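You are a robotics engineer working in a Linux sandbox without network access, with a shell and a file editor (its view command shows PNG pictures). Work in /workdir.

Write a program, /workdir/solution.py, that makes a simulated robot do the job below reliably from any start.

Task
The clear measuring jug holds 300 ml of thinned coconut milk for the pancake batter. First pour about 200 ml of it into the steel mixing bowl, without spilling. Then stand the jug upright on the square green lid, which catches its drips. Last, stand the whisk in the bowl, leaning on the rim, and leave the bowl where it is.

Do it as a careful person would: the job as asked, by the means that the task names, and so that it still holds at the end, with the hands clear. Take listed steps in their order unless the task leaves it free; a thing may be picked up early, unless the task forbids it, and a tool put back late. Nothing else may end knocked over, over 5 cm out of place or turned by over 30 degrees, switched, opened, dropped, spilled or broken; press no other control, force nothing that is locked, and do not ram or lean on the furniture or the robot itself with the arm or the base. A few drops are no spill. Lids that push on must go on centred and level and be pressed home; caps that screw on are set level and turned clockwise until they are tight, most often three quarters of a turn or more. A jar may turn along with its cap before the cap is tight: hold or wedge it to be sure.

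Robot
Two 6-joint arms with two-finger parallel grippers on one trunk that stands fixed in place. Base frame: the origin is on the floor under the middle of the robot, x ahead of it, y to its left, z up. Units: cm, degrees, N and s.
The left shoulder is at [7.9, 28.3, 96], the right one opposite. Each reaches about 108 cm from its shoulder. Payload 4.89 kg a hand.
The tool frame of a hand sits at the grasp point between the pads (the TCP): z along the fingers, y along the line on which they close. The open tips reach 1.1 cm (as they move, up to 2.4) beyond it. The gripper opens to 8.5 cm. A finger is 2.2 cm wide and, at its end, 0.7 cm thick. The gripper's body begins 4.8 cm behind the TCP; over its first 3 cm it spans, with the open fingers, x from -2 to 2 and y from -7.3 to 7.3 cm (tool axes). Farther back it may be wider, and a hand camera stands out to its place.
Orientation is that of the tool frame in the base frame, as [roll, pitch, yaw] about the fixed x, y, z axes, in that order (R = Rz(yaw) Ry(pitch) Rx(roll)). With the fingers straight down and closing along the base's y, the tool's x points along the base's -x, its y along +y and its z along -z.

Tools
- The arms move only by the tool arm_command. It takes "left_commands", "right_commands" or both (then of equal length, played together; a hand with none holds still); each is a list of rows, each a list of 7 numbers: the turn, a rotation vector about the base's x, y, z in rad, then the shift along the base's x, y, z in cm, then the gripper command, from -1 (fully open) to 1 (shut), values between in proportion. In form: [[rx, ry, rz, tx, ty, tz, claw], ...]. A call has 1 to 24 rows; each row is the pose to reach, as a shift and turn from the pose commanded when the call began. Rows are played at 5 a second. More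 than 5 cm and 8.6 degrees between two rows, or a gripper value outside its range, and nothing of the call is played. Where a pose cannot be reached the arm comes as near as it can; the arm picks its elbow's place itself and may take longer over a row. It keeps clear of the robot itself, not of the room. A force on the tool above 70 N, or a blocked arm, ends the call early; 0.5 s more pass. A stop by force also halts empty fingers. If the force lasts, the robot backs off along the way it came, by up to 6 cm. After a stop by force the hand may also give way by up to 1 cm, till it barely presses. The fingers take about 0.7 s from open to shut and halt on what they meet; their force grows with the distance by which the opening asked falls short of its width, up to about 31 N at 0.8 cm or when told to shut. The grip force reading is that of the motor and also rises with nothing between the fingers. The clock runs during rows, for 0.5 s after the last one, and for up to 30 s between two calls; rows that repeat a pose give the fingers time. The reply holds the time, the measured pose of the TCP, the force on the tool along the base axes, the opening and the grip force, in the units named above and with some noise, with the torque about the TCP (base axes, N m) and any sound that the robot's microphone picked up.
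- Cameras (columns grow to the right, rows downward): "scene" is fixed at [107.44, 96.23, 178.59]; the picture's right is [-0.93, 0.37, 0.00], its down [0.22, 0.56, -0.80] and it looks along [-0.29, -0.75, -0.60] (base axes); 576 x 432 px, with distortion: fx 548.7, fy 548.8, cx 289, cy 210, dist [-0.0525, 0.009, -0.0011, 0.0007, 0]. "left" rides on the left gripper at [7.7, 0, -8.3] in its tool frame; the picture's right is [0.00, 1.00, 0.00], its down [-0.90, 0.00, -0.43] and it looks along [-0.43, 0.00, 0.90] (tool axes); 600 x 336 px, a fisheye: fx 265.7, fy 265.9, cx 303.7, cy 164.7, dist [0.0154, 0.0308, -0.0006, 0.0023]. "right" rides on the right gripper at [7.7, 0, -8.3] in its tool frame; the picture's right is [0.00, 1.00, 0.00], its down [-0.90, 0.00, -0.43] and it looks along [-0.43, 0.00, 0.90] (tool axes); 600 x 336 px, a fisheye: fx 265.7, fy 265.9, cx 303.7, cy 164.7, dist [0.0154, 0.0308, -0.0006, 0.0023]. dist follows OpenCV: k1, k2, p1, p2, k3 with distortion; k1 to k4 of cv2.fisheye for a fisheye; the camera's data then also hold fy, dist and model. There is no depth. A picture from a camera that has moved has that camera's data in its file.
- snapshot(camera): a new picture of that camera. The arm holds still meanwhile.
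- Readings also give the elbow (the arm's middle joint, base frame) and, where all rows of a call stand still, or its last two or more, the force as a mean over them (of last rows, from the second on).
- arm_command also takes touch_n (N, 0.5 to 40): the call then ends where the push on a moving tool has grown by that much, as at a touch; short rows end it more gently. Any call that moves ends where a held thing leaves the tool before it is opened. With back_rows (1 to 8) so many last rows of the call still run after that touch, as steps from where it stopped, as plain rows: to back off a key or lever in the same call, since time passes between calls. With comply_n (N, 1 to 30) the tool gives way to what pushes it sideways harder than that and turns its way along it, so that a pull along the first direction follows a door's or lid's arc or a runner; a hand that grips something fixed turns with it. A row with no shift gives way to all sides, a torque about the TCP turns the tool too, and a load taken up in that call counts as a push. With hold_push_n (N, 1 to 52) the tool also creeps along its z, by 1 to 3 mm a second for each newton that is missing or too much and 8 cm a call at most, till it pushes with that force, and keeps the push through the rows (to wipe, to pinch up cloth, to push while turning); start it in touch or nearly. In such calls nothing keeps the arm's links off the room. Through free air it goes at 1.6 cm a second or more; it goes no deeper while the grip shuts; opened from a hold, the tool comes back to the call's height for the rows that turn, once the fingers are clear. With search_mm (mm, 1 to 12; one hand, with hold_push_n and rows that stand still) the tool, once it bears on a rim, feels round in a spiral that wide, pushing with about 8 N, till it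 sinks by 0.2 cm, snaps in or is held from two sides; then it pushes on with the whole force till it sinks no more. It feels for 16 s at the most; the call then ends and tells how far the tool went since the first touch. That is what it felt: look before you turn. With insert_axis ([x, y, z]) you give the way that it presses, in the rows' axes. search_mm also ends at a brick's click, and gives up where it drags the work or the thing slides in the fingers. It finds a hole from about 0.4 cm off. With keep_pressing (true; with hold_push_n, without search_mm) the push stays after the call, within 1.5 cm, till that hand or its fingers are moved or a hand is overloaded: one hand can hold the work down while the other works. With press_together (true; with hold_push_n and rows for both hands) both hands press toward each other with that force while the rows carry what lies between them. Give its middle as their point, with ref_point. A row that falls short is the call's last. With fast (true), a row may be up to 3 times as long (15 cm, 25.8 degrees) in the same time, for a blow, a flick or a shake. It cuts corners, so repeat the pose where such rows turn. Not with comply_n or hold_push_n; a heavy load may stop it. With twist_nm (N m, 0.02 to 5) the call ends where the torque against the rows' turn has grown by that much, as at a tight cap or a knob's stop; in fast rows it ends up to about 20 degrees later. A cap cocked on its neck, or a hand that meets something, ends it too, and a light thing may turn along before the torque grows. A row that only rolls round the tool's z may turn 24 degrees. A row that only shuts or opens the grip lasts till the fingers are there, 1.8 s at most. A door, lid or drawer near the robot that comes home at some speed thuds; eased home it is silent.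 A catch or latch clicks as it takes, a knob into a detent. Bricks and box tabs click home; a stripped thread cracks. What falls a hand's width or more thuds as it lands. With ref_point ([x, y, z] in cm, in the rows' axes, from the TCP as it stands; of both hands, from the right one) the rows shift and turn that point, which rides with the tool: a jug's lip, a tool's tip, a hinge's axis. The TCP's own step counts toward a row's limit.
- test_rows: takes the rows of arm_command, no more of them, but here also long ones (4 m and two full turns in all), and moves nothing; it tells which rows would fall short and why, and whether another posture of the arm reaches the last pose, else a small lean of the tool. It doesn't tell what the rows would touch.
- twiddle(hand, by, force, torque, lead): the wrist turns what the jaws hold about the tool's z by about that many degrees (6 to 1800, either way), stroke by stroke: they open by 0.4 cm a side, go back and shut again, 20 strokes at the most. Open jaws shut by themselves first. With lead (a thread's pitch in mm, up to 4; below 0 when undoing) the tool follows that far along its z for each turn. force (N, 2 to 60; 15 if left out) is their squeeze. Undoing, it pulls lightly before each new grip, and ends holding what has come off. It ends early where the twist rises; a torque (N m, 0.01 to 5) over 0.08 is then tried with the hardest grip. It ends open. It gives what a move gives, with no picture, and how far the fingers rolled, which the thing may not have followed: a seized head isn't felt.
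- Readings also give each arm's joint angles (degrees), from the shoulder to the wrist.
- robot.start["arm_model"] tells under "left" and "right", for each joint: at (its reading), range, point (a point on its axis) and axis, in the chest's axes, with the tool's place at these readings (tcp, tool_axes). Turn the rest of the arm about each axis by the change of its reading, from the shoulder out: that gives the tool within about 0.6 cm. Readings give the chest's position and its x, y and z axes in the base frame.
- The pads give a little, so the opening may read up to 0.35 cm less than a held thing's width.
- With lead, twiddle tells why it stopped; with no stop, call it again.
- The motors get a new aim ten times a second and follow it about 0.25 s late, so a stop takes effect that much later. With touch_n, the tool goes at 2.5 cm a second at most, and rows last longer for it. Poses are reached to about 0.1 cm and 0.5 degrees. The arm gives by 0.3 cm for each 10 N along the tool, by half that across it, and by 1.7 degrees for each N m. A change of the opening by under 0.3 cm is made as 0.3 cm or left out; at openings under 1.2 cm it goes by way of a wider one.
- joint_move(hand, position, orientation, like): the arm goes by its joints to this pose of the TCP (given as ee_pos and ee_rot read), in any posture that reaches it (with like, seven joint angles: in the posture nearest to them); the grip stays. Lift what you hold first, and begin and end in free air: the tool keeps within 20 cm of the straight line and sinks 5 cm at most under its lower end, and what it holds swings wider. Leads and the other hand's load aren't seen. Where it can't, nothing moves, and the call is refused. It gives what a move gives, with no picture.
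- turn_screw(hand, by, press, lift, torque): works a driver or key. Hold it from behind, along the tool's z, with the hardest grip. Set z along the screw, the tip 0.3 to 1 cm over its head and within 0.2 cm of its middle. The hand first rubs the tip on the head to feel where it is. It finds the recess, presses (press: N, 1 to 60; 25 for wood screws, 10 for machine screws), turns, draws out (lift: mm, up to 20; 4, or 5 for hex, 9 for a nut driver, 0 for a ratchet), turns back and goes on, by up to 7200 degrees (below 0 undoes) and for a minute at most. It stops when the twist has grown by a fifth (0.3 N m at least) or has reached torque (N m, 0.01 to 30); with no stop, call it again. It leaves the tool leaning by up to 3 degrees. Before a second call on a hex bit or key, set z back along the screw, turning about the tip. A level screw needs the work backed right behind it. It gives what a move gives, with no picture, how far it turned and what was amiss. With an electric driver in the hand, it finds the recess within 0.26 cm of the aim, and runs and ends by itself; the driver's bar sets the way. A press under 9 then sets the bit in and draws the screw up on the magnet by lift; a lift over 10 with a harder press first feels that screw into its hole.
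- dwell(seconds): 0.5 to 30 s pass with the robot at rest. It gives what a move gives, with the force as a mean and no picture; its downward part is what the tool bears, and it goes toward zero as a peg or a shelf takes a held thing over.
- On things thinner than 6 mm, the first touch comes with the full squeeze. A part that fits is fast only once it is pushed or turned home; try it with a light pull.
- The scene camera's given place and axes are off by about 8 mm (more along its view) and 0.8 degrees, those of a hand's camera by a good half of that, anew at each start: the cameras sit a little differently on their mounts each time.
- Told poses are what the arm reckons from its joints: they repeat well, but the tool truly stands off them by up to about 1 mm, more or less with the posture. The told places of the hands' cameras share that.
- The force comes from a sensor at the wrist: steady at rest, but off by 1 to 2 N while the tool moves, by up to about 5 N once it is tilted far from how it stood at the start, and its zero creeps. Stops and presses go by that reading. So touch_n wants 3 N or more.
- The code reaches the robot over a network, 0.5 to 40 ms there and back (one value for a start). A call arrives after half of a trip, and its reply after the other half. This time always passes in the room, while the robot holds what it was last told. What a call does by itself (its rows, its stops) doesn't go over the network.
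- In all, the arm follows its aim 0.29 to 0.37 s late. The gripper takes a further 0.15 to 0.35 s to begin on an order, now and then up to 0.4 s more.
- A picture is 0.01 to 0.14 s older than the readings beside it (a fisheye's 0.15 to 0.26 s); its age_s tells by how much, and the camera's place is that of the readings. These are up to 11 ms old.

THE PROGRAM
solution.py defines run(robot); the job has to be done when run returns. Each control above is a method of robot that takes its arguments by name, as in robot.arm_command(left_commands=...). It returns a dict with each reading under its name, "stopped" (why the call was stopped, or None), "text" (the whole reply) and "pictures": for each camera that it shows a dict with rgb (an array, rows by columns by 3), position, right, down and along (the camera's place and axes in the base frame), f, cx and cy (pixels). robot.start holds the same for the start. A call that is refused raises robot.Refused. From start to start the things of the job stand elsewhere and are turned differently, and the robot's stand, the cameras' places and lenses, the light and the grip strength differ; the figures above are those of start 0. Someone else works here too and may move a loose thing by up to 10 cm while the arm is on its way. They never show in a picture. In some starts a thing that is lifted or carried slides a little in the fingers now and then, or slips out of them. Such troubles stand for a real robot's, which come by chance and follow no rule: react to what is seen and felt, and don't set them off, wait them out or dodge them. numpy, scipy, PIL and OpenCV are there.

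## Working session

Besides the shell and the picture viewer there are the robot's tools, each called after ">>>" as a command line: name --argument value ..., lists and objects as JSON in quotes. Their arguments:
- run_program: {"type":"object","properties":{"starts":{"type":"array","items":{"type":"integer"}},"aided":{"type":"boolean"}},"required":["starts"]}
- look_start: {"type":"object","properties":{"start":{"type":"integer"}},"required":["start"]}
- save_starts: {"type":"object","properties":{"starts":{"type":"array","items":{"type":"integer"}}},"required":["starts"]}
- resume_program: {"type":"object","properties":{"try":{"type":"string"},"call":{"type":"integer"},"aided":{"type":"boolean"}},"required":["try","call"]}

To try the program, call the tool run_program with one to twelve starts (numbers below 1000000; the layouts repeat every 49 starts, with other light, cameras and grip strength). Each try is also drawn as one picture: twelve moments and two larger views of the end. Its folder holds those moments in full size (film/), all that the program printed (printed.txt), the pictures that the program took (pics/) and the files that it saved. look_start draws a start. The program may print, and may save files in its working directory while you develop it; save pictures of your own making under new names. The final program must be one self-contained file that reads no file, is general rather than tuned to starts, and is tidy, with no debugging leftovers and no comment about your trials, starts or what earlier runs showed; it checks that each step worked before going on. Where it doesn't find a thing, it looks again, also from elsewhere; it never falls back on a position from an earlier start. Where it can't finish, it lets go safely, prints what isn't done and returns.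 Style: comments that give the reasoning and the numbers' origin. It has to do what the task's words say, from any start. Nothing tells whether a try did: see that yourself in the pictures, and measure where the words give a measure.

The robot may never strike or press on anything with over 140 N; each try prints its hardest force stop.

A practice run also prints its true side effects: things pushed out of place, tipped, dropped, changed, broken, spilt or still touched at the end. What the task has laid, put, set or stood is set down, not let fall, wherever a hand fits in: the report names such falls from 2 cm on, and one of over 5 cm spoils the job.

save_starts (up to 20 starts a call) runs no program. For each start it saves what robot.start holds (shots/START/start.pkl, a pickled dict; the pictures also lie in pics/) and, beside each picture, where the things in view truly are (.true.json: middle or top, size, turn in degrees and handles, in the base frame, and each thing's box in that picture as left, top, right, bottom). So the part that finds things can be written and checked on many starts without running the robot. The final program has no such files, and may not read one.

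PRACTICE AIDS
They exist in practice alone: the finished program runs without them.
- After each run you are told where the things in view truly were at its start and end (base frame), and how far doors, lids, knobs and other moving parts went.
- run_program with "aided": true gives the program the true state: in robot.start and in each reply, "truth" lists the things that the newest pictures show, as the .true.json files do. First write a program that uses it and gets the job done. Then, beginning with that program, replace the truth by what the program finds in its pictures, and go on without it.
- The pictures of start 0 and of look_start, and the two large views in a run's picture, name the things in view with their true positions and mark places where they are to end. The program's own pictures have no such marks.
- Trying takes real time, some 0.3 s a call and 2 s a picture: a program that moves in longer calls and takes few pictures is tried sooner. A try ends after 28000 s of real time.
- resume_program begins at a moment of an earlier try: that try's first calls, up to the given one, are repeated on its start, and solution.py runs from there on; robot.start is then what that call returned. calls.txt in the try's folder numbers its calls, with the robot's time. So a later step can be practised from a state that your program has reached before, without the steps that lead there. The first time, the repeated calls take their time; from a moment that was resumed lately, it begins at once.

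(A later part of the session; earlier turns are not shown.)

```bash
cd /workdir; cat src/40_plan.py; cat dev/log.py
```

```text
# ---------------------------------------------------------------- planning

HEADINGS = np.arange(-180, 180, 15)
CARRY = 13.5  # things travel this high, over the bowl, the jug and the small things on the counter
BACK = 8.0  # a grasp begins this far back, where the camera has the whole jug in view
LEAST, ENOUGH, EASY = -0.3, 1.2, 4.0  # room: what will just do, what a plan should leave, and plenty
HOPELESS = -900  # a score below this has a step in it that is out of reach
STEEPEST = 74  # the jug is never tipped further; less than 40 ml would stay in it


def rim_grip(angle, side, lean):
    """The pads on the jug's wall, so many degrees round from the spout, and following its flare.

    The hand leans along the wall, camera up, toward either side. It goes as deep as keeps its
    knuckles over the rim, so that the jug may slide a good way before it is lost.
    """
    depth = min(2.0, 3.4 - lean / 20)
    return (turn("z", angle) @ shift(6.3, 0, JUG_HEIGHT) @ turn("y", 6) @ shift(0, 0, -depth)
            @ turn("z", 90 * side) @ turn("y", 180 + lean))


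def whisk_grip(side, lean):
    """The pads on the outer half of the handle, which ends up outside the bowl.

    The shut tips reach 2.3 cm past the TCP, so it stays high enough for them to miss the counter.
    """
    back = 1.3 + abs(lean) / 50
    return shift(-9.0, 0, 1.3) @ turn("y", -lean) @ turn("z", 90 + 90 * side) @ turn("y", 180) @ shift(0, 0, -back)


# The jug's slim handle pivots between the pads, and so does the wall at its sides once the jug is
# tipped. Right beside the handle the tipping load presses across the pads, which they bear well.
# Each grip comes with a cost, in cm of room: a moderate lean holds best and gives the camera the best view.
POURING_GRIPS = [(rim_grip(angle, side, lean), abs(lean - 24) / 20)
                 for angle, side, lean in itertools.product((153, -153), (1, -1), (12, 24, 36))]
CARRYING_GRIPS = [(rim_grip(sign * angle, side, lean), (lean - 20) / 14) for sign, angle, side, lean
                  in itertools.product((1, -1), range(50, 151, 10), (1, -1), (20, 34, 48))]
WHISK_GRIPS = [(whisk_grip(side, lean), abs(lean - 10) / 20 + (side < 0))
               for side, lean in itertools.product((1, -1), (-10, 10, 25, 40, 52))]


def tipped(tilt):
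    """The jug tipped about its lip, which stays 4 cm short of the spot that is poured at.

    The lip comes down as far as leaves 2 cm between the jug's belly and the bowl's rim.
    """
    height = np.interp(tilt, [30, 48, 56, 68], [20.8, 16.6, 15.5, 14.6])
    return shift(-4, 0, height) @ turn("y", tilt) @ shift(-JUG_LIP, 0, -JUG_HEIGHT)


def tilt_leaving(milk):
    """The tilt at which this much stays in the jug. The spout's V only runs freely 1.6 cm short of its tip."""
    def surplus(tilt):
        jug = turn("y", tilt)
        return milk_volume(jug, apply(jug, [JUG_LIP - 1.6, 0, JUG_HEIGHT])[2]) - np.clip(milk, 5, 900)

    return brentq(surplus, 0, 89)


def leaning(bowl, heading):
    """The whisk as it comes to rest in the bowl: raised by 40 degrees, its balloon just past the middle."""
    return standing(bowl[:2, 3], heading) @ shift(-5.85, 0, 10.0) @ turn("y", 40) @ shift(0, 0, -WHISK_RADIUS)


def all_round(place, height=0.0):
    return np.array([standing(place[:2, 3], heading, height) for heading in HEADINGS])


class Options:
    """The ways of doing one step with one hold: goals for the thing, and its paths there.

    Each has the room that it leaves the arm, and a score in which room counts the more the less there is.
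    """

    def __init__(self, hold, goals, paths, obstacles, cost):
        tools = paths @ hold.grip
        self.hold, self.goals, self.paths = hold, goals, paths
        self.room = hold.arm.model.room_along(tools, obstacles)
        self.roll = hold.arm.model.inverse(tools[:, 0])[0][:, 5]
        self.score = np.interp(self.room, [LEAST - 0.01, LEAST, ENOUGH, EASY], [-999, -12, -2, 0]) - hold.cost - cost

    def merit(self, roll):
        """The score when coming from this angle of the last joint: a long swing of the wrist costs."""
        return self.score - np.interp(np.abs(self.roll - roll), [0, 150, 200, 350], [0, 1, 4, 5])

    def before(self, later):
        """Count in the best of the next step's options with the same hold."""
        self.score = self.score + later.merit(self.roll[:, None]).max(-1)
        self.room = np.minimum(self.room, later.room.max())
        return self

    def ranked(self):
        """The options within reach, the best from where the arm is now first: the pose overhead, and the goal."""
        order = np.argsort(-self.merit(self.hold.arm.joints[5]))
        return [(self.paths[i, 0], self.goals[i]) for i in order if self.room[i] >= LEAST]


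class Hold:
    """A way to hold a thing: the arm, and the pose of its tool in the thing's frame."""

    def __init__(self, arm, grip, cost=0.0):
        self.arm, self.grip, self.cost = arm, grip, cost

    def visits(self, places, obstacles, cost=0.0):
        """Setting the thing down in these poses, or taking it from there.

        A path runs from overhead, a little nearer the shoulder to save reach, straight down the last
        4 cm to the place itself; then comes the empty hand's way back.
        """
        overhead = places.copy()
        overhead[:, :3, 3] += CARRY * UP + 4.0 * unit((self.arm.model.base - places[:, :3, 3]) * [1, 1, 0])
        drawn_back = places @ self.grip @ shift(0, 0, -BACK) @ np.linalg.inv(self.grip)
        paths = np.stack([overhead, shift(0, 0, 4) @ places, places, drawn_back], 1)
        return Options(self, places, paths, obstacles, cost)

    def pours(self, bowl, jug, obstacles):
        """Pouring, never from the back wall: best from where the jug stands and at the bowl's middle."""
        headings, nearer = (grid.ravel() for grid in np.meshgrid(np.arange(-125, 126, 5), (0, 3)))
        inward = unit(self.arm.model.base[:2] - bowl[:2, 3])
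        spots = np.array([standing(bowl[:2, 3] + inward * n, heading) for heading, n in zip(headings, nearer)])
        path = np.array([shift(0, 0, 4) @ tipped(30)] + [tipped(tilt) for tilt in (30, 48, 60, STEEPEST)])
        cost = np.abs(wrap(headings - bearing(bowl[:2, 3] - jug[:2, 3]))) / 60 + nearer
        return Options(self, spots, spots[:, None] @ path, obstacles, cost)

    def way(self, start, goal, rise, obstacles):
        """Tool poses that carry the thing from one pose to another, turning it about the vertical; or None.

        The last joint can't cross from +175 to -175 degrees, so the turn may go the long way round.
        On that way the hand leans away from the robot, so the thing is drawn near the shoulder for it.
        """
        model, shares = self.arm.model, np.linspace(0, 1, 41)
        line = start[:3, 3] + np.outer(shares, goal[:3, 3] - start[:3, 3])
        outward = (line - model.base) * [1, 1, 0]
        azimuth = bearing(outward.T) - bearing(outward[0])
        short = wrap(heading_of(goal) - heading_of(start) - azimuth[-1])
        midway = np.sin(np.pi / 2 * np.clip(4 * np.minimum(shares, 1 - shares), 0, 1))[:, None]
        ends = model.room([start @ self.grip, goal @ self.grip], obstacles).min()
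        ways = []
        for radius, swing, wait, tipping in itertools.product(
                (200, 85, 76, 68, 60, 54), (short, short - np.copysign(360, short)), (0, 0.08, 0.17),
                (shares, 3 * shares, 3 * shares - 2)):
            excess = np.maximum(np.linalg.norm(outward, axis=1, keepdims=True) - radius, 0)
            headings = azimuth + swing * np.interp(shares, [wait, 1 - wait], [0, 1])
            tip = np.outer(np.clip(tipping, 0, 1), turn_between(start, turn("z", -headings[-1]) @ goal))
            turns = Rotation.from_rotvec(np.outer(headings, UP), degrees=True) * Rotation.from_rotvec(tip)
            things = np.tile(start, (len(shares), 1, 1))
            things[:, :3, :3] = turns.as_matrix() @ start[:3, :3]
            things[:, :3, 3] = line + midway * (rise * UP - excess * unit(outward))
            tools = things @ self.grip
            ways.append((min(model.room_along(tools, obstacles), ends - 0.4, ENOUGH), list(tools[1:])))
        room, tools = max(ways, key=lambda way: way[0])  # of those that leave enough room, the most direct
        return tools if room >= min(ends - 0.5, LEAST) else None


def best_taking(onward, place, obstacles):
    """Given each hold's options for the next step: the best hold's way of taking the thing, and those options."""
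    pairs = [(later.hold.visits(place[None], obstacles).before(later), later) for later in onward]
    return max(pairs, key=lambda pair: pair[0].score[0])


def stopovers(jug, others, obstacles):
    """Poses to stand the jug in for a new grip: where it stood, or on the way to the job's other things.

    Between them the counter is free, as long as the handle keeps clear of the things themselves.
    """
    here = jug[:2, 3]
    ways = [unit(a[:2, 3] + b[:2, 3] - 2 * here) for a, b in itertools.combinations_with_replacement(others, 2)]
    places = [here] + [here + way * far for way in ways for far in (5, 10, 16, 22)]
    clear = [min(np.hypot(p[0] - x, p[1] - y) - radius for x, y, radius, _ in obstacles) for p in places]
    places = [p for p, gap in zip(places, clear) if gap > JUG_REACH + 1.5] or [here]
    return np.array([standing(p, heading) for p in places for heading in HEADINGS])


def relays(holds, stops, origin, onward, obstacles):
    """For each hold, the options of standing the jug at a stopover from which another hold can go on."""
    onward = sorted(onward, key=lambda later: -later.score.max())[:60]
    further = np.max([later.hold.visits(stops, obstacles).before(later).score for later in onward], axis=0)
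    cost = np.linalg.norm(stops[:, :2, 3] - origin[:2, 3], axis=1) / 15 - further
    promising = np.argsort(cost)[:150]
    return [hold.visits(stops[promising], obstacles, cost[promising]) for hold in holds]


def viewing(eye, target, down):
    """The tool pose whose camera looks from the eye at the target, with that heading down in its picture."""
    along = unit(np.subtract(target, eye))
    right = unit(np.cross(turn("z", down)[:3, 0], along))
    return pose(eye, np.column_stack([right, np.cross(along, right), along])) @ np.linalg.inv(MOUNT)


# ---- development logging (not part of the final program)
import pickle, inspect, time
NAMES={'jug':'measuring jug','bowl':'steel mixing bowl','lid':'green tub lid','whisk':'whisk'}
np.set_printoptions(precision=2,suppress=True,linewidth=200)
LOG=[]; KNOWN={}; SEES=[]
class Spy:
    def __init__(s,robot): s.r=robot; s.start=robot.start; s.Refused=robot.Refused; s.last=robot.start; s.n=0
    def __getattr__(s,k):
        def call(**kw):
            s.last=r=getattr(s.r,k)(**kw); s.n+=1
            if r['stopped']: print('   stop',s.n,r['stopped'][:110])
            if k=='snapshot' and 'truth' in r:
                t=r['truth']; t=t['things'] if isinstance(t,dict) else t
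                for x in t:
                    if x['name'] in KNOWN and x['name']!=NAMES.get(JOB.held) and x['name'] in NAMES.values() and np.linalg.norm(np.subtract(x['centre'],KNOWN[x['name']]['centre']))>.4 and x['name'] in (NAMES['bowl'],NAMES['lid']): print('   MOVED',x['name'],KNOWN[x['name']]['centre'],x['centre'])
                    KNOWN[x['name']]=x
            return r
        return call
_view=Eyes.view
def view(s,camera,opening=None):
    v=_view(s,camera,opening); v.i=len(LOG)
    LOG.append(dict(camera=camera,pic=v.picture,opening=opening,truth=dict(KNOWN),tag='',call=s.robot.n,stack=[f.function for f in inspect.stack(0)[1:7]])); return v
Eyes.view=view
def off(name,P):
    if NAMES[name] not in KNOWN: return f'{P[:3,3]} h{heading_of(P):.0f} t{tilt_of(P):.1f}'
    t=KNOWN[NAMES[name]]; c=apply(P,{'jug':[-.63,0,6.25],'whisk':[0,0,2.7],'bowl':[0,0,5.7],'lid':[0,0,.55]}[name]); a=wrap(heading_of(P)-t['yaw']-181*(name=='jug'))
    a=0 if name=='bowl' else (a+45)%90-45 if name=='lid' else a
    return f"err {c-t['centre']} h{a:+.0f} tilt {tilt_of(P):.1f}/{t['tilt']}"
_see=Eyes.see; _fit=fit
def fit(*a):
    global LASTFIT; LASTFIT=_fit(*a); return LASTFIT
def see(s,kind,views,guess,milk,tool=None):
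    r=_see(s,kind,views,guess,milk,tool); f=LASTFIT; n=kind.split()[-1]
    SEES.append(dict(kind=kind,views=[v.i for v in views],guess=guess,milk=milk,tool=tool,fit=tuple(f),call=s.robot.n))
    if kind!='held jug': print(f"  {s.robot.n} see {kind} v{views[0].i}+{len(views)} {f.score:.2f}{'' if r else ' NO'} {off(n,f.place)}"+(f' {milk_volume(f.place,f.level):.0f}ml' if n=='jug' else ''))
    return r
Eyes.see=see
_grip=Job.see_grip
def see_grip(s,milk=None):
    k=len(SEES); before=s.carried; r=_grip(s,milk)
    if s.held=='jug':
        f=max((Sighting(*x['fit']) for x in SEES[k:]),key=lambda f:f.score)
        print(f"  {s.eyes.robot.n} held v{SEES[-1]['views'][0]} {f.score:.2f} {off('jug',f.place)} was {tilt_of(before):.1f} slid {s.hold.grip[2,3]-s.first_grip[2,3]:.1f} w{s.hold.arm.reading('gripper_width')} {milk_volume(f.place,f.level):.0f}ml",'' if milk is None else f'exp {milk:.0f} '+str([round(milk_volume(*x['fit'][:2])) for x in SEES[k:]]))
    return r
Job.see_grip=see_grip
_tip=Job.tip
def tip(s,spot,tilt,degrees=4.):
    if degrees<1: print(f'  pour at {tilt:.1f}')
    return _tip(s,spot,tilt,degrees)
Job.tip=tip
_init=Job.__init__
def init(s,robot):
    global JOB; JOB=s; _init(s,robot)
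Job.__init__=init
_run=run
def run(robot):
    spy=Spy(robot); t0=time.process_time()
    try: _run(spy)
    finally:
        print('time',spy.last['time'],'cpu',round(time.process_time()-t0),'calls',spy.n); pickle.dump(LOG,open('views.pkl','wb')); pickle.dump(SEES,open('sees.pkl','wb'))
```

```bash
cd /workdir; cat src/50_job.py
```

```text
# ---------------------------------------------------------------- the job

# Where the left camera stands, what it looks at, and which way is down in its picture; the right one
# mirrors this. The three survey views differ in slant and roll, which is what shows a camera's errors.
SURVEY = [((56, 22, 126), (74, 20), 0), ((72, 40, 120), (78, 20), -65), ((68, 2, 120), (78, 24), 60)]
LOOKOUT = ((36, 60, 126), (74, 4), -55)
# The opening to come with, and the least and most that it may read round the jug's wall or the whisk's handle.
GRASPS = {"jug": (2.5, 0.2, 1.1), "whisk": (4.5, 1.5, 2.4)}
# The things as upright cylinders along their own x: where, radius, height.
BULK = {"bowl": [(0, BOWL_RIM, BOWL_HEIGHT)], "lid": [(0, 7.0, 1.1)],
        "jug": [(0, 6.7, 12.6), (-8, 1.5, 10.7), (7.5, 1.2, 12.6)],
        "whisk": [(-12, 2, 2.5), (-7, 2, 2.5), (-2, 2, 3), (4, 2.5, 5), (11, 3.5, 5.4)]}
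READING_TILT = 42  # short of where the full jug begins to run, so the milk can be measured right over the bowl


def same_place(name, a, b):
    turned = abs(wrap(heading_of(a) - heading_of(b))) if name in GRASPS else 0
    return apart(a, b) < 1.5 and turned < 12


class Job:
    def __init__(self, robot):
        self.arms = [Arm(robot, side) for side in ("left", "right")]
        self.eyes = Eyes(robot)
        self.place = {}  # where each thing last stood or lay
        self.held = self.hold = self.first_grip = None
        self.milk = TOLD_MILK  # what the jug holds now
        self.full = None  # what it held at first

    # ------------------------------------------------------------ looking

    def aim_camera(self, arm, eye, target, down):
        mirror = np.array([1, 1 if arm.side == "left" else -1, 1])
        arm.travel(viewing(eye * mirror, np.r_[target, COUNTER] * mirror, down * mirror[1]), self.obstacles())

    def park(self, arm):
        self.aim_camera(arm, *LOOKOUT)
        arm.open_to(WIDEST)

    def use(self, arm):
        """Only one arm at a time is over the counter; the other watches from the side."""
        self.park(self.other(arm))

    def other(self, arm):
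        return self.arms[arm is self.arms[0]]

    def look(self, arm):
        arm.rest()  # a picture is up to 0.26 s old, and the arm must have stood still by then
        return self.eyes.view(arm.side, arm.reading("gripper_width"))

    def look_from_all_sides(self, arm):
        other = self.other(arm)
        return [self.look(arm), self.eyes.view(other.side, other.reading("gripper_width")), self.eyes.view("scene")]

    def kind(self, name, guess):
        """How a thing has to be looked for, given where it may be."""
        partner = {"jug": "lid", "lid": "jug"}.get(name)
        if partner in self.place and apart(guess, self.place[partner]) < LID_HALF + JUG_INSIDE:
            return "stacked " + name
        return "leaning whisk" if name == "whisk" and tilt_of(guess) > 20 else name

    def see(self, name, views, guess):
        return self.eyes.see(self.kind(name, guess), views, guess, self.milk)

    def search(self, name, views):
        """The sighting of a thing wherever it is, or None."""
        guesses = self.eyes.guesses(name, views, self.milk)
        last = self.place.get(name)
        if name == "whisk" and last is not None and apart(last, self.place["bowl"]) < 1.5 * BOWL_RIM:
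            turns = sorted(HEADINGS, key=abs)
            guesses = [leaning(self.place["bowl"], heading_of(last) + angle) for angle in turns] + guesses
        sighting = next(filter(None, (self.see(name, views, guess) for guess in guesses)), None)
        if name == "jug" and sighting:
            return self.see(name, views, facing(views, sighting))
        return sighting

    def survey(self):
        """Find all four things from both hands' stations; what isn't found is looked for from further spots."""
        missing = list(BULK)
        for aside in ([0, 0, 0], [5, -6, -3], [-4, 8, 3]):
            views = []
            for arm in self.arms[::-1]:
                self.use(arm)
                for eye, target, down in SURVEY:
                    self.aim_camera(arm, np.add(eye, aside), np.add(target, aside[:2]), down)
                    views.append(self.look(arm))
            views.append(self.eyes.view("scene"))
            if not self.eyes.errors:
                self.eyes.calibrate(views)
            for name in missing[:]:
                if sighting := self.search(name, views):
                    missing.remove(name)
                    self.place[name] = sighting.place
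                    if name == "jug" and self.full is None:
                        # A millimetre of level is 9 ml, so the stated amount stands unless it is clearly not so.
                        seen = milk_volume(sighting.place, sighting.level)
                        self.full = self.milk = TOLD_MILK if abs(seen - TOLD_MILK) < 15 else seen
            if not missing:
                return
        raise Lost("could not find the " + " or the ".join(missing))

    def glance(self, name, views):
        """Where a thing is now, given that it was last seen near by; or None."""
        last = self.place[name]
        sighting = self.see(name, views, last)
        if self.kind(name, last) == name:
            # A thing that was moved may still overlap its old outline, so a better place is always looked for.
            rival = self.see(name, views, self.eyes.guesses(name, views, self.milk, last)[0])
            if rival and (not sighting or rival.score > sighting.score + 0.06):
                sighting = rival
        return sighting and sighting.place

    def confirm(self, arm, *names):
        """Check with an empty hand that things are in their places; if in doubt, survey the counter again."""
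        views = self.look_from_all_sides(arm)
        seen = {name: self.glance(name, views) for name in names}
        if all(now is not None and same_place(name, now, self.place[name]) for name, now in seen.items()):
            self.place.update(seen)
        else:
            self.survey()

    def obstacles(self, *without):
        """The things on the counter as upright cylinders."""
        tops = [(apply(place, [x, 0, height]), radius) for name, place in self.place.items()
                if name not in without and name != self.held for x, radius, height in BULK[name]]
        return [(top[0], top[1], radius, top[2] - COUNTER) for top, radius in tops]

    # ------------------------------------------------------------ taking, carrying and setting down

    def holds(self, grips):
        return [Hold(arm, *grip) for arm in self.arms for grip in grips]

    @property
    def carried(self):
        return self.hold.arm.aim @ np.linalg.inv(self.hold.grip)

    def gripping(self, arm, name):
        _, least, most = GRASPS[name]
        return least < arm.reading("gripper_width") < most

    def take(self, name, taking):
        """Take a thing up. Returns False if a close look shows that it has been moved."""
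        hold, arm, planned = taking.hold, taking.hold.arm, self.place[name]

        def come_near():
            self.use(arm)
            arm.open_to(GRASPS[name][0])
            arm.travel(self.place[name] @ hold.grip @ shift(0, 0, -BACK), self.obstacles())

        come_near()
        self.confirm(arm, name)
        if not same_place(name, planned, self.place[name]):
            return False
        come_near()
        overhead, above, there, back = hold.visits(self.place[name][None], []).paths[0] @ hold.grip
        met = arm.move(there, cm=0.5, touch_n=8)
        if not met:
            arm.open_to(0)
        if met or not self.gripping(arm, name):
            arm.open_to(GRASPS[name][0])
            arm.move(back, cm=2)
            raise Trouble(f"the fingers missed the {name}")
        self.held, self.hold, self.first_grip = name, Hold(arm, hold.grip), hold.grip
        arm.move(above, cm=1.5)
        self.check_grip()
        arm.move(overhead, cm=3)
        return True

    def see_grip(self, milk=None):
        """Measure how the thing sits in the fingers now. Returns the sighting, or None."""
        arm = self.hold.arm
        if self.held == "jug":
            # It may have slid down since the last look, and the milk may be more or less than expected.
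            views = [self.look(arm)]
            guesses = itertools.product((0, 1.5), [self.milk] if milk is None else [milk - 25, milk, milk + 25])
        else:
            views, guesses = self.look_from_all_sides(arm), [(0, 0)]  # the hand's camera only sees the handle
        if not self.gripping(arm, self.held):
            raise Trouble(f"the {self.held} slipped out of the fingers")
        sighting = best_of(self.eyes.see("held " + self.held, views, self.carried @ shift(0, 0, -slide), volume, arm.aim)
                           for slide, volume in guesses)
        if sighting:
            self.hold.grip = np.linalg.inv(sighting.place) @ arm.aim
        return sighting

    def check_grip(self):
        """Before going on with the jug: it must not have slid by more than half of the pads' 4 cm."""
        sighting = self.see_grip()
        if self.held == "jug" and (not sighting or self.hold.grip[2, 3] - self.first_grip[2, 3] > 2):
            raise Trouble("the jug does not sit well in the fingers")

    def approach(self, options, aside=0.0):
        """Carry the thing over the best goal that there is a way to, or so far short of it. Returns the goal."""
        arm, obstacles = self.hold.arm, self.obstacles()
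        rise = 4.0 if self.held == "whisk" else 0.0  # the whisk's ends may swing over the jug on its lid
        for overhead, goal in options.ranked()[:40]:
            beside = shift(*(aside * unit((goal - goal @ self.hold.grip)[:3, 3] * [1, 1, 0]))) @ overhead
            stop = beside if arm.model.room(beside @ self.hold.grip, obstacles) > ENOUGH else overhead
            way = self.hold.way(self.carried, stop, rise * (apart(self.carried, stop) > 3), obstacles)
            if way:
                arm.move(*way, cm=3.5, degrees=7)
                return goal
        raise Trouble(f"the {arm.side} arm cannot take the {self.held} there")

    def come_over(self, name, options, aside=0.0):
        """Carry the thing over the bowl or the lid, following that if it has been moved. Returns the goal."""
        for _ in range(3):
            self.approach(options(), aside)
            last, now = self.place[name], self.glance(name, self.look_from_all_sides(self.hold.arm))
            if now is None:
                break
            self.place[name] = now
            if same_place(name, last, now):
                return self.approach(options())
        raise Trouble(f"the {name} is not where it was")

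    def lower(self, goal):
        """Bring the thing down on its place, let go and draw back."""
        arm, name = self.hold.arm, self.held
        arm.move(shift(0, 0, 4) @ goal @ self.hold.grip, cm=3)
        self.see_grip()
        tool = goal @ self.hold.grip
        arm.move(shift(0, 0, 1.2) @ tool, cm=1.5)
        # The jug goes on until it is felt to stand. The bowl is too light to be felt before it gives way.
        arm.move(shift(0, 0, -1.2 if name == "jug" else 0.2) @ tool, cm=0.25, touch_n=4)
        self.place[name] = goal
        self.held = self.hold = None
        arm.open_to(GRASPS[name][0])
        arm.move(arm.aim @ shift(0, 0, -BACK), cm=2)

    def let_go(self):
        """After trouble: put back what is still in the fingers."""
        if not self.held:
            return
        arm, place = self.hold.arm, self.place[self.held]
        arm.rest()
        if not self.gripping(arm, self.held):
            self.place[self.held] = standing(self.carried[:2, 3], heading_of(self.carried))
            self.held = self.hold = None
        elif apart(self.carried, place) < 5:
            self.lower(place)
        else:
            turns = HEADINGS if self.held == "jug" else np.zeros(1)
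            places = np.array([place @ turn("z", angle) for angle in turns])
            self.lower(self.approach(self.hold.visits(places, self.obstacles(), abs(turns) / 10)))

    def stopover(self, holds, onward):
        stops = stopovers(self.place["jug"], [self.place[n] for n in ("bowl", "lid", "whisk")], self.obstacles("jug"))
        return relays(holds, stops, self.place["jug"], onward, self.obstacles("jug"))

    def stand_by_the_way(self, options):
        arm = self.hold.arm
        self.lower(self.approach(options))
        self.confirm(arm, "jug")

    def fetch_jug(self, onward):
        """Take the jug in a hold with which it can go on; if it stands badly for that, first stand it better."""
        wanted = min(ENOUGH, max(later.room.max() for later in onward()))
        for _ in range(6):
            jug, obstacles = self.place["jug"], self.obstacles("jug")
            taking, _ = best_taking(onward(), jug, obstacles)
            if taking.room[0] >= max(wanted, LEAST):
                if self.take("jug", taking):
                    return
                continue
            holds = [hold for hold in self.holds(CARRYING_GRIPS) if hold.visits(jug[None], obstacles).room[0] > LEAST]
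            if not holds:
                break
            taking, later = best_taking(self.stopover(holds, onward()), jug, obstacles)
            if taking.score[0] < HOPELESS:
                break
            if self.take("jug", taking):
                self.stand_by_the_way(later)
                wanted = LEAST
        raise Trouble("neither arm can take the jug there")

    # ------------------------------------------------------------ pouring

    def onto_lid(self, hold):
        return hold.visits(all_round(self.place["lid"], LID_SEAT), self.obstacles("jug", "lid"))

    def pouring(self, holds):
        """The options for pouring, if possible only those from which the lid can be reached as well."""
        def pours():
            return [hold.pours(self.place["bowl"], self.place["jug"], self.obstacles("jug")) for hold in holds]

        through = [option.before(self.onto_lid(option.hold)) for option in pours()]
        return through if max(option.room.max() for option in through) > (LEAST if self.held else 0.5) else pours()

    def tip(self, spot, tilt, degrees=4.0):
        """Tip the jug about its lip to this tilt, by so many degrees a row."""
        now = tilt_of(self.carried)
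        tilts = np.linspace(now, tilt, int(abs(tilt - now) / 4) + 2)[1:]
        self.hold.arm.move(*[spot @ tipped(t) @ self.hold.grip for t in tilts], cm=2, degrees=degrees)

    def read_milk(self, expected):
        sighting = self.see_grip(expected)
        if not sighting:
            raise Trouble("the milk in the jug cannot be seen")
        return milk_volume(sighting.place, sighting.level)

    def pour(self):
        """Pour in portions, measuring what is left after each, since what is too much can't be taken back."""
        self.fetch_jug(lambda: self.pouring(self.holds(POURING_GRIPS)))
        spot = self.come_over("bowl", lambda: self.pouring([self.hold])[0])
        arm = self.hold.arm
        arm.move(spot @ tipped(30) @ self.hold.grip, cm=2)
        try:
            self.tip(spot, READING_TILT)
            milk = self.read_milk(self.milk)
            if self.milk < self.full:  # after an interruption
                self.milk = milk
            keep, lag = self.full - TO_POUR, 0.0  # lag: how much further than reckoned the jug has to be tipped
            for _ in range(8):
                if self.has_poured():
                    return
                if self.hold.grip[2, 3] - self.first_grip[2, 3] > 2:
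                    raise Trouble("the jug is sliding out of the fingers")
                # A degree of tilt is 13 ml, and the tilt is only known to 2 degrees: so a quarter is held back.
                surplus = self.milk - keep
                aim = keep + (surplus / 4 if surplus > 25 else 2)
                tilt = min(tilt_leaving(aim) + lag, STEEPEST)
                self.tip(spot, min(tilt_leaving(self.milk) + lag, tilt) - 5)
                self.milk = aim
                self.tip(spot, tilt, degrees=0.7)
                arm.rest(4)  # until the stream has thinned to a trickle
                self.tip(spot, READING_TILT)
                self.milk = self.read_milk(aim)
                lag = tilt - tilt_leaving(self.milk)
        finally:
            self.tip(spot, 30)
            arm.move(shift(0, 0, 4) @ arm.aim)

    def has_poured(self):
        return self.full is not None and self.full - self.milk > TO_POUR - 7

    # ------------------------------------------------------------ the jug and the whisk

    def stand_jug(self):
        def onward():
            return [self.onto_lid(hold) for hold in self.holds(CARRYING_GRIPS)]

        if self.held and self.onto_lid(self.hold).room.max() < LEAST:
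            self.stand_by_the_way(self.stopover([self.hold], onward())[0])
        if not self.held:
            self.fetch_jug(onward)
        arm = self.hold.arm
        # From straight above the milk would hide the lid, so the last look at it is from 9 cm beside.
        self.lower(self.come_over("lid", lambda: self.onto_lid(self.hold), aside=9))
        self.confirm(arm, "jug", "lid")

    def jug_is_on_lid(self):
        """Within 1.2 cm of the middle the foot is borne all round, and the lid's low rim tilts it by 3 degrees."""
        jug = self.place["jug"]
        return self.held != "jug" and apart(jug, self.place["lid"]) < 1.2 and tilt_of(jug) < 7

    def into_bowl(self, hold):
        return hold.visits(np.array([leaning(self.place["bowl"], heading) for heading in HEADINGS]),
                           self.obstacles("bowl", "whisk"))

    def stand_whisk(self):
        taking, _ = best_taking([self.into_bowl(hold) for hold in self.holds(WHISK_GRIPS)],
                                self.place["whisk"], self.obstacles("whisk"))
        if taking.room[0] < LEAST:
            raise Trouble("neither arm can take the whisk to the bowl")
        if self.take("whisk", taking):
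            self.lower(self.come_over("bowl", lambda: self.into_bowl(self.hold)))
            self.confirm(taking.hold.arm, "bowl", "whisk")

    def whisk_is_in_bowl(self):
        whisk = self.place["whisk"]
        balloon = whisk @ shift(11, 0, WHISK_RADIUS)
        return self.held != "whisk" and apart(balloon, self.place["bowl"]) < 6 and tilt_of(whisk) > 25

    # ------------------------------------------------------------ all in order

    def undone(self):
        """The steps that remain, going by what was last seen."""
        steps = [("pouring 200 ml into the bowl", self.has_poured, self.pour),
                 ("standing the jug on the lid", self.jug_is_on_lid, self.stand_jug),
                 ("standing the whisk in the bowl", self.whisk_is_in_bowl, self.stand_whisk)]
        return [(text, step) for text, done, step in steps if len(self.place) < len(BULK) or not done()]

    def work(self):
        """Do the next step until none is left. After trouble, put things back, find them anew and go on."""
        in_order = False
        for _ in range(14):
            try:
                if not in_order:
                    self.let_go()
                    self.survey()
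                    in_order = True
                if not self.undone():
                    return
                _, step = self.undone()[0]
                step()
            except Trouble as trouble:
                print(f"Trouble: {trouble}.")
                in_order = False
                if isinstance(trouble, Lost):
                    return

    def withdraw(self):
        self.let_go()
        for arm in sorted(self.arms, key=lambda arm: -arm.aim[0, 3]):  # first the one that is further out
            self.park(arm)


def run(robot):
    job = Job(robot)
    job.work()
    try:
        job.withdraw()
    except Trouble as trouble:
        print(f"Trouble: {trouble}.")
    undone = [text for text, _ in job.undone()]
    print("Not done: " + "; ".join(undone) + "." if undone else f"Done, with {job.full - job.milk:.0f} ml poured.")
```

```bash
cd /workdir; cat tools/lib.py tools/fake.py tools/views.py; cat dev/e12.py; ls runs | tail -30; ls runs/021_start90 runs/021_start90/pics | head -80
```

```text
import sys,pickle,glob,time,os; sys.path+=['/workdir/dev','/workdir/tools']
from views import mont
DEBUG={}
for f in sorted(glob.glob('/workdir/src/[0-3]*.py')): exec(compile(open(f).read(),f,'exec'))
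np.set_printoptions(precision=2,suppress=True,linewidth=200)
NAMES={'jug':'measuring jug','bowl':'steel mixing bowl','lid':'green tub lid','whisk':'whisk'}
def mk(v):
    w=View(v['camera'],v['pic'],v['opening']); w.log=v; return w
def load(d,fresh=False):
    L=pickle.load(open(d+'/views.pkl','rb')); V=[mk(v) for v in L]; f='/workdir/cache/'+d.strip('/').split('/')[-1]+'.pkl'
    if fresh or not os.path.exists(f): os.makedirs('/workdir/cache',exist_ok=True); pickle.dump(mounting_errors(V[:7]),open(f,'wb'))
    E=pickle.load(open(f,'rb'))
    for v in V: v.correct(E[v.name])
    return V
def true(v,name):
    t=v.log['truth'][NAMES[name]]; P=standing(t['centre'],t['yaw'],t['foot_top_z'][0]-80)
    return P@turn('z',180)@turn('z',.5)@shift(.63,0,0) if name=='jug' else P
RUNS=sorted(glob.glob('/workdir/runs/017_*'))

def draw(v,name,place,level=0,sc=1,im=None,col=(255,0,0)):
    if im is None: im=cv2.resize((255*(v.picture['rgb']/255)**.8).astype(np.uint8),None,fx=sc,fy=sc,interpolation=cv2.INTER_CUBIC)
    for l in SHAPES[name](place,v.camera[:3,3],level):
        for p in v.project(l.points)[np.broadcast_to(l.shown,len(l.points))]:
            if np.abs(p).max()<2000: cv2.circle(im,tuple(np.round((p+.5)*sc-.5).astype(int)),0 if sc==1 else 1,col,-1)
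    return im
def err(P,T,name):
    d=np.linalg.inv(T)@P; a=heading_of(d); a=0 if name=='bowl' else (a+45)%90-45 if name=='lid' else a
    return np.r_[d[:3,3] if name in('jug','whisk') else (P-T)[:3,3],a]
def crop(v,name,P,level=4,sc=3,T=None,size=150):
    im=draw(v,name,P,level,sc)
    if T is not None: draw(v,name,T,level,sc,im,(0,255,0))
    c=np.clip(v.project(apply(P,[0,0,8 if name in('jug','bowl') else 0])),0,v.picture['rgb'].shape[1::-1])*sc
    return cv2.getRectSubPix(im,(size*sc,size*sc),tuple(c.astype(float)))
def held_views(V,name='jug'): return [(i,v) for i,v in enumerate(V) if 'held' in v.log and v.log['held'][0]==name]
def tool_of(v): return v.told@np.linalg.inv(MOUNT)
"""dry run of the job with a fake robot: kinematics and logic only"""
import sys,json,pickle,time,traceback
src=''.join(open(f'/workdir/src/{f}').read() for f in ('00_head.py','10_geom.py','20_arm.py','30_view.py','32_shapes.py','34_fit.py','36_eyes.py','40_plan.py','50_job.py')); exec(src)
NAMES={'jug':'measuring jug','bowl':'steel mixing bowl','lid':'green tub lid','whisk':'whisk'}
class Robot:
    def __init__(s,st):
        s.start=pickle.load(open(f'/workdir/shots/{st}/start.pkl','rb')); s.r=dict(s.start); s.t=0; s.calls=0; s.minroom=99
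    def arm_command(s,left_commands=None,right_commands=None,**kw):
        side='left' if left_commands else 'right'; rows=np.array(left_commands or right_commands); s.t+=len(rows)*.2+.5; s.calls+=1
        d=np.diff(np.r_[np.zeros((1,7)),rows],axis=0); assert np.linalg.norm(d[:,3:6],axis=1).max()<=5 and np.linalg.norm(d[:,:3],axis=1).max()<=.15
        arm=[a for a in job.arms if a.side==side][0]
        T=[pose(arm.aim[:3,3]+r[3:6],Rotation.from_rotvec(r[:3]).as_matrix()@arm.aim[:3,:3]) for r in rows]
        s.minroom=min(s.minroom,float(arm.model.room_along([arm.aim]+T)))
        s.r=dict(s.r); s.r[side+'_gripper_width']=max((1-rows[-1][6])*4.25,2. if job.stage=='whisk' else .5); s.r['text']=''; s.r['stopped']=None; return s.r
    def dwell(s,seconds): s.t+=seconds; s.calls+=1; return s.r
Robot.Refused=KeyError
class Eyes:
    def __init__(s,robot): s.errors=1
    def view(s,*a): return None
    def see(s,kind,views,guess,milk,tool=None):
        if kind=='held jug': milk=job.milk
        return Sighting(guess,milk_level(guess,milk),1.)
    def guesses(s,name,views,milk,near=None): return [job.place.get(name,TRUE[name])]
rng=np.random.default_rng(int(sys.argv[1]) if len(sys.argv)>1 else 0); noise=float(sys.argv[2]) if len(sys.argv)>2 else 0
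def jog(c):
    a=rng.uniform(0,6.28); return np.array(c[:2])+noise*np.array([np.cos(a),np.sin(a)])
_take=Job.take; _lower=Job.lower
def take(s,name,t):
    global o; s.stage=name; o+=f' | {name} {t.hold.arm.side[0].upper()} {t.room[0]:.1f} q6 {t.roll[0]:.0f}'; return _take(s,name,t)
def lower(s,goal,*a):
    global o; o+=f' ->q6 {s.hold.arm.joints[5]:.0f} {apart(goal,s.place[s.held]):.0f}cm {wrap(heading_of(goal)-heading_of(s.place[s.held])):.0f}'; return _lower(s,goal,*a)
Job.take=take; Job.lower=lower
for st in ([int(x) for x in sys.argv[3:]] or range(49)):
    th={}
    for c in ('scene','left','right'):
        for t in json.load(open(f'/workdir/shots/{st}/pics/000_{c}.true.json'))['things']: th.setdefault(t['name'],t)
    TRUE={k:standing(jog(th[v]['centre']),th[v]['yaw']+rng.uniform(-3,3)*noise) for k,v in NAMES.items()}; TRUE['jug']=TRUE['jug']@turn('z',181.5)@shift(.63,0,0)
    if apart(TRUE['jug'],TRUE['bowl'])<21 or apart(TRUE['jug'],TRUE['lid'])<16 or min(np.linalg.norm(apply(TRUE['whisk'],[x,0,0])[:2]-TRUE[k][:2,3])-r for x in (-14,-7,0,7,14) for k,r in (('bowl',13),('lid',8),('jug',9)))<0: continue
    robot=Robot(st); job=Job(robot); job.stage=''; o=''; t0=time.time()
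    try:
        job.survey(); job.pour(); job.stand_jug(); job.stand_whisk(); job.withdraw(); assert not job.undone(),job.undone()
    except Trouble as e: o+=' !!! '+str(e)+' '+str([f.name for f in traceback.extract_tb(e.__traceback__)][1:])
    print(f'{st:2d} {robot.t:.0f}s {robot.calls} room {robot.minroom:.1f} cpu {time.time()-t0:.1f}'+o)
"""views.py run_dir out [cols scale] [filter expr]: montage of logged views"""
import sys,pickle,cv2,numpy as np
def mont(ims,out,cols,sc=1,labels=None):
    h=max(i.shape[0] for i in ims); w=max(i.shape[1] for i in ims)
    ims=[cv2.resize(cv2.copyMakeBorder(np.ascontiguousarray(i),0,h-i.shape[0],0,w-i.shape[1],0),None,fx=sc,fy=sc,interpolation=cv2.INTER_CUBIC if sc>1 else cv2.INTER_AREA) for i in ims]
    if labels: ims=[cv2.putText(i,str(l),(5,16),0,0.5,(255,0,0),2) for i,l in zip(ims,labels)]
    while len(ims)%cols: ims.append(np.zeros_like(ims[0]))
    cv2.imwrite(out,np.vstack([np.hstack(ims[r:r+cols]) for r in range(0,len(ims),cols)])[...,::-1],[cv2.IMWRITE_JPEG_QUALITY,90])
if __name__=='__main__':
    L=pickle.load(open(sys.argv[1]+'/views.pkl','rb')); f=sys.argv[5] if len(sys.argv)>5 else 'True'
    S=[(i,v) for i,v in enumerate(L) if eval(f)]
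    mont([v['pic']['rgb'] for i,v in S],sys.argv[2],int(sys.argv[3]),float(sys.argv[4]),[f"{i} {v['camera']} {v['tag']} {v['stack'][1:3]}" for i,v in S])

def run(robot):
    self = job = Job(robot)
    try:
        job.survey()
        self.fetch_jug(lambda: self.pouring(self.holds(POURING_GRIPS)))
        arm = self.hold.arm
        overhead, spot = self.pouring([self.hold])[0].best()
        self.carry(overhead)
        def tip(*tilts, **kw):
            arm.move(*[spot @ tipped(t) @ self.hold.grip for t in tilts], **kw)
        def see(tag):
            self.eyes.tag=tag; self.see_grip(self.look(arm)); self.eyes.tag=''
        tip(30, cm=2, degrees=4); arm.rest(1); see('t30_0')
        tip(42, cm=2, degrees=4); arm.rest(1); see('v0')
        tip(48, cm=2, degrees=4); arm.rest(1); see('t48_0')
        if POUR:
            k = int(abs(robot.start['left_ee_pos'][0] * 100)) % 5
            for n, tilt in enumerate((62 + k * .5, 65 + k * .7)):
                tip(52, cm=2, degrees=4); tip(56, tilt, degrees=0.7); arm.rest(5)
                tip(56, 48, degrees=4); arm.rest(1.5); see(f't48_{n+1}')
                tip(42, degrees=4); arm.rest(1.5); see(f'v{n+1}'); print('tilt', tilt)
                self.eyes.tag=f'bowl{n+1}'; self.look_from_all_sides(arm); self.eyes.tag=''
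            tip(30, degrees=4); arm.rest(1); see('t30_2')
        tip(30, degrees=4); arm.move(overhead @ self.hold.grip)
        spot = spot @ shift(-19, 0, 2)
        tip(30, cm=3); self.eyes.tag='bowl3'; self.look_from_all_sides(arm)
        tip(50, 70, 85, 97, degrees=3); arm.rest(8); see('dry'); tip(60, 30)
    except Trouble as trouble:
        print("TROUBLE", trouble)
    finally:
        job.eyes.save()
017_start46
017_start5
017_start6
017_start8
018_start20
018_start25
018_start34
018_start4
018_start44
018_start7
019_start20
019_start25
019_start34
019_start4
019_start44
019_start7
020_start34
020_start43
021_start50
021_start55
021_start61
021_start62
021_start66
021_start71
021_start76
021_start80
021_start84
021_start87
021_start90
021_start97
runs/021_start90:
calls.txt
film
film.png
pics
printed.txt
sees.pkl
solution.py
views.pkl

runs/021_start90/pics:
000_left.json
000_left.png
000_right.json
000_right.png
000_scene.json
000_scene.png
005_right.json
005_right.png
008_right.json
008_right.png
013_right.json
013_right.png
020_left.json
020_left.png
023_left.json
023_left.png
028_left.json
028_left.png
029_scene.json
029_scene.png
037_left.json
037_left.png
038_right.json
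038_right.png
039_scene.json
039_scene.png
046_left.json
046_left.png
051_left.json
051_left.png
052_right.json
052_right.png
053_scene.json
053_scene.png
059_left.json
059_left.png
067_left.json
067_left.png
076_left.json
076_left.png
077_right.json
077_right.png
078_scene.json
078_scene.png
082_left.json
082_left.png
089_left.json
089_left.png
090_right.json
090_right.png
091_scene.json
091_scene.png
098_left.json
098_left.png
099_right.json
099_right.png
100_scene.json
100_scene.png
107_left.json
107_left.png
108_right.json
108_right.png
109_scene.json
109_scene.png
113_left.json
113_left.png
114_right.json
114_right.png
115_scene.json
```

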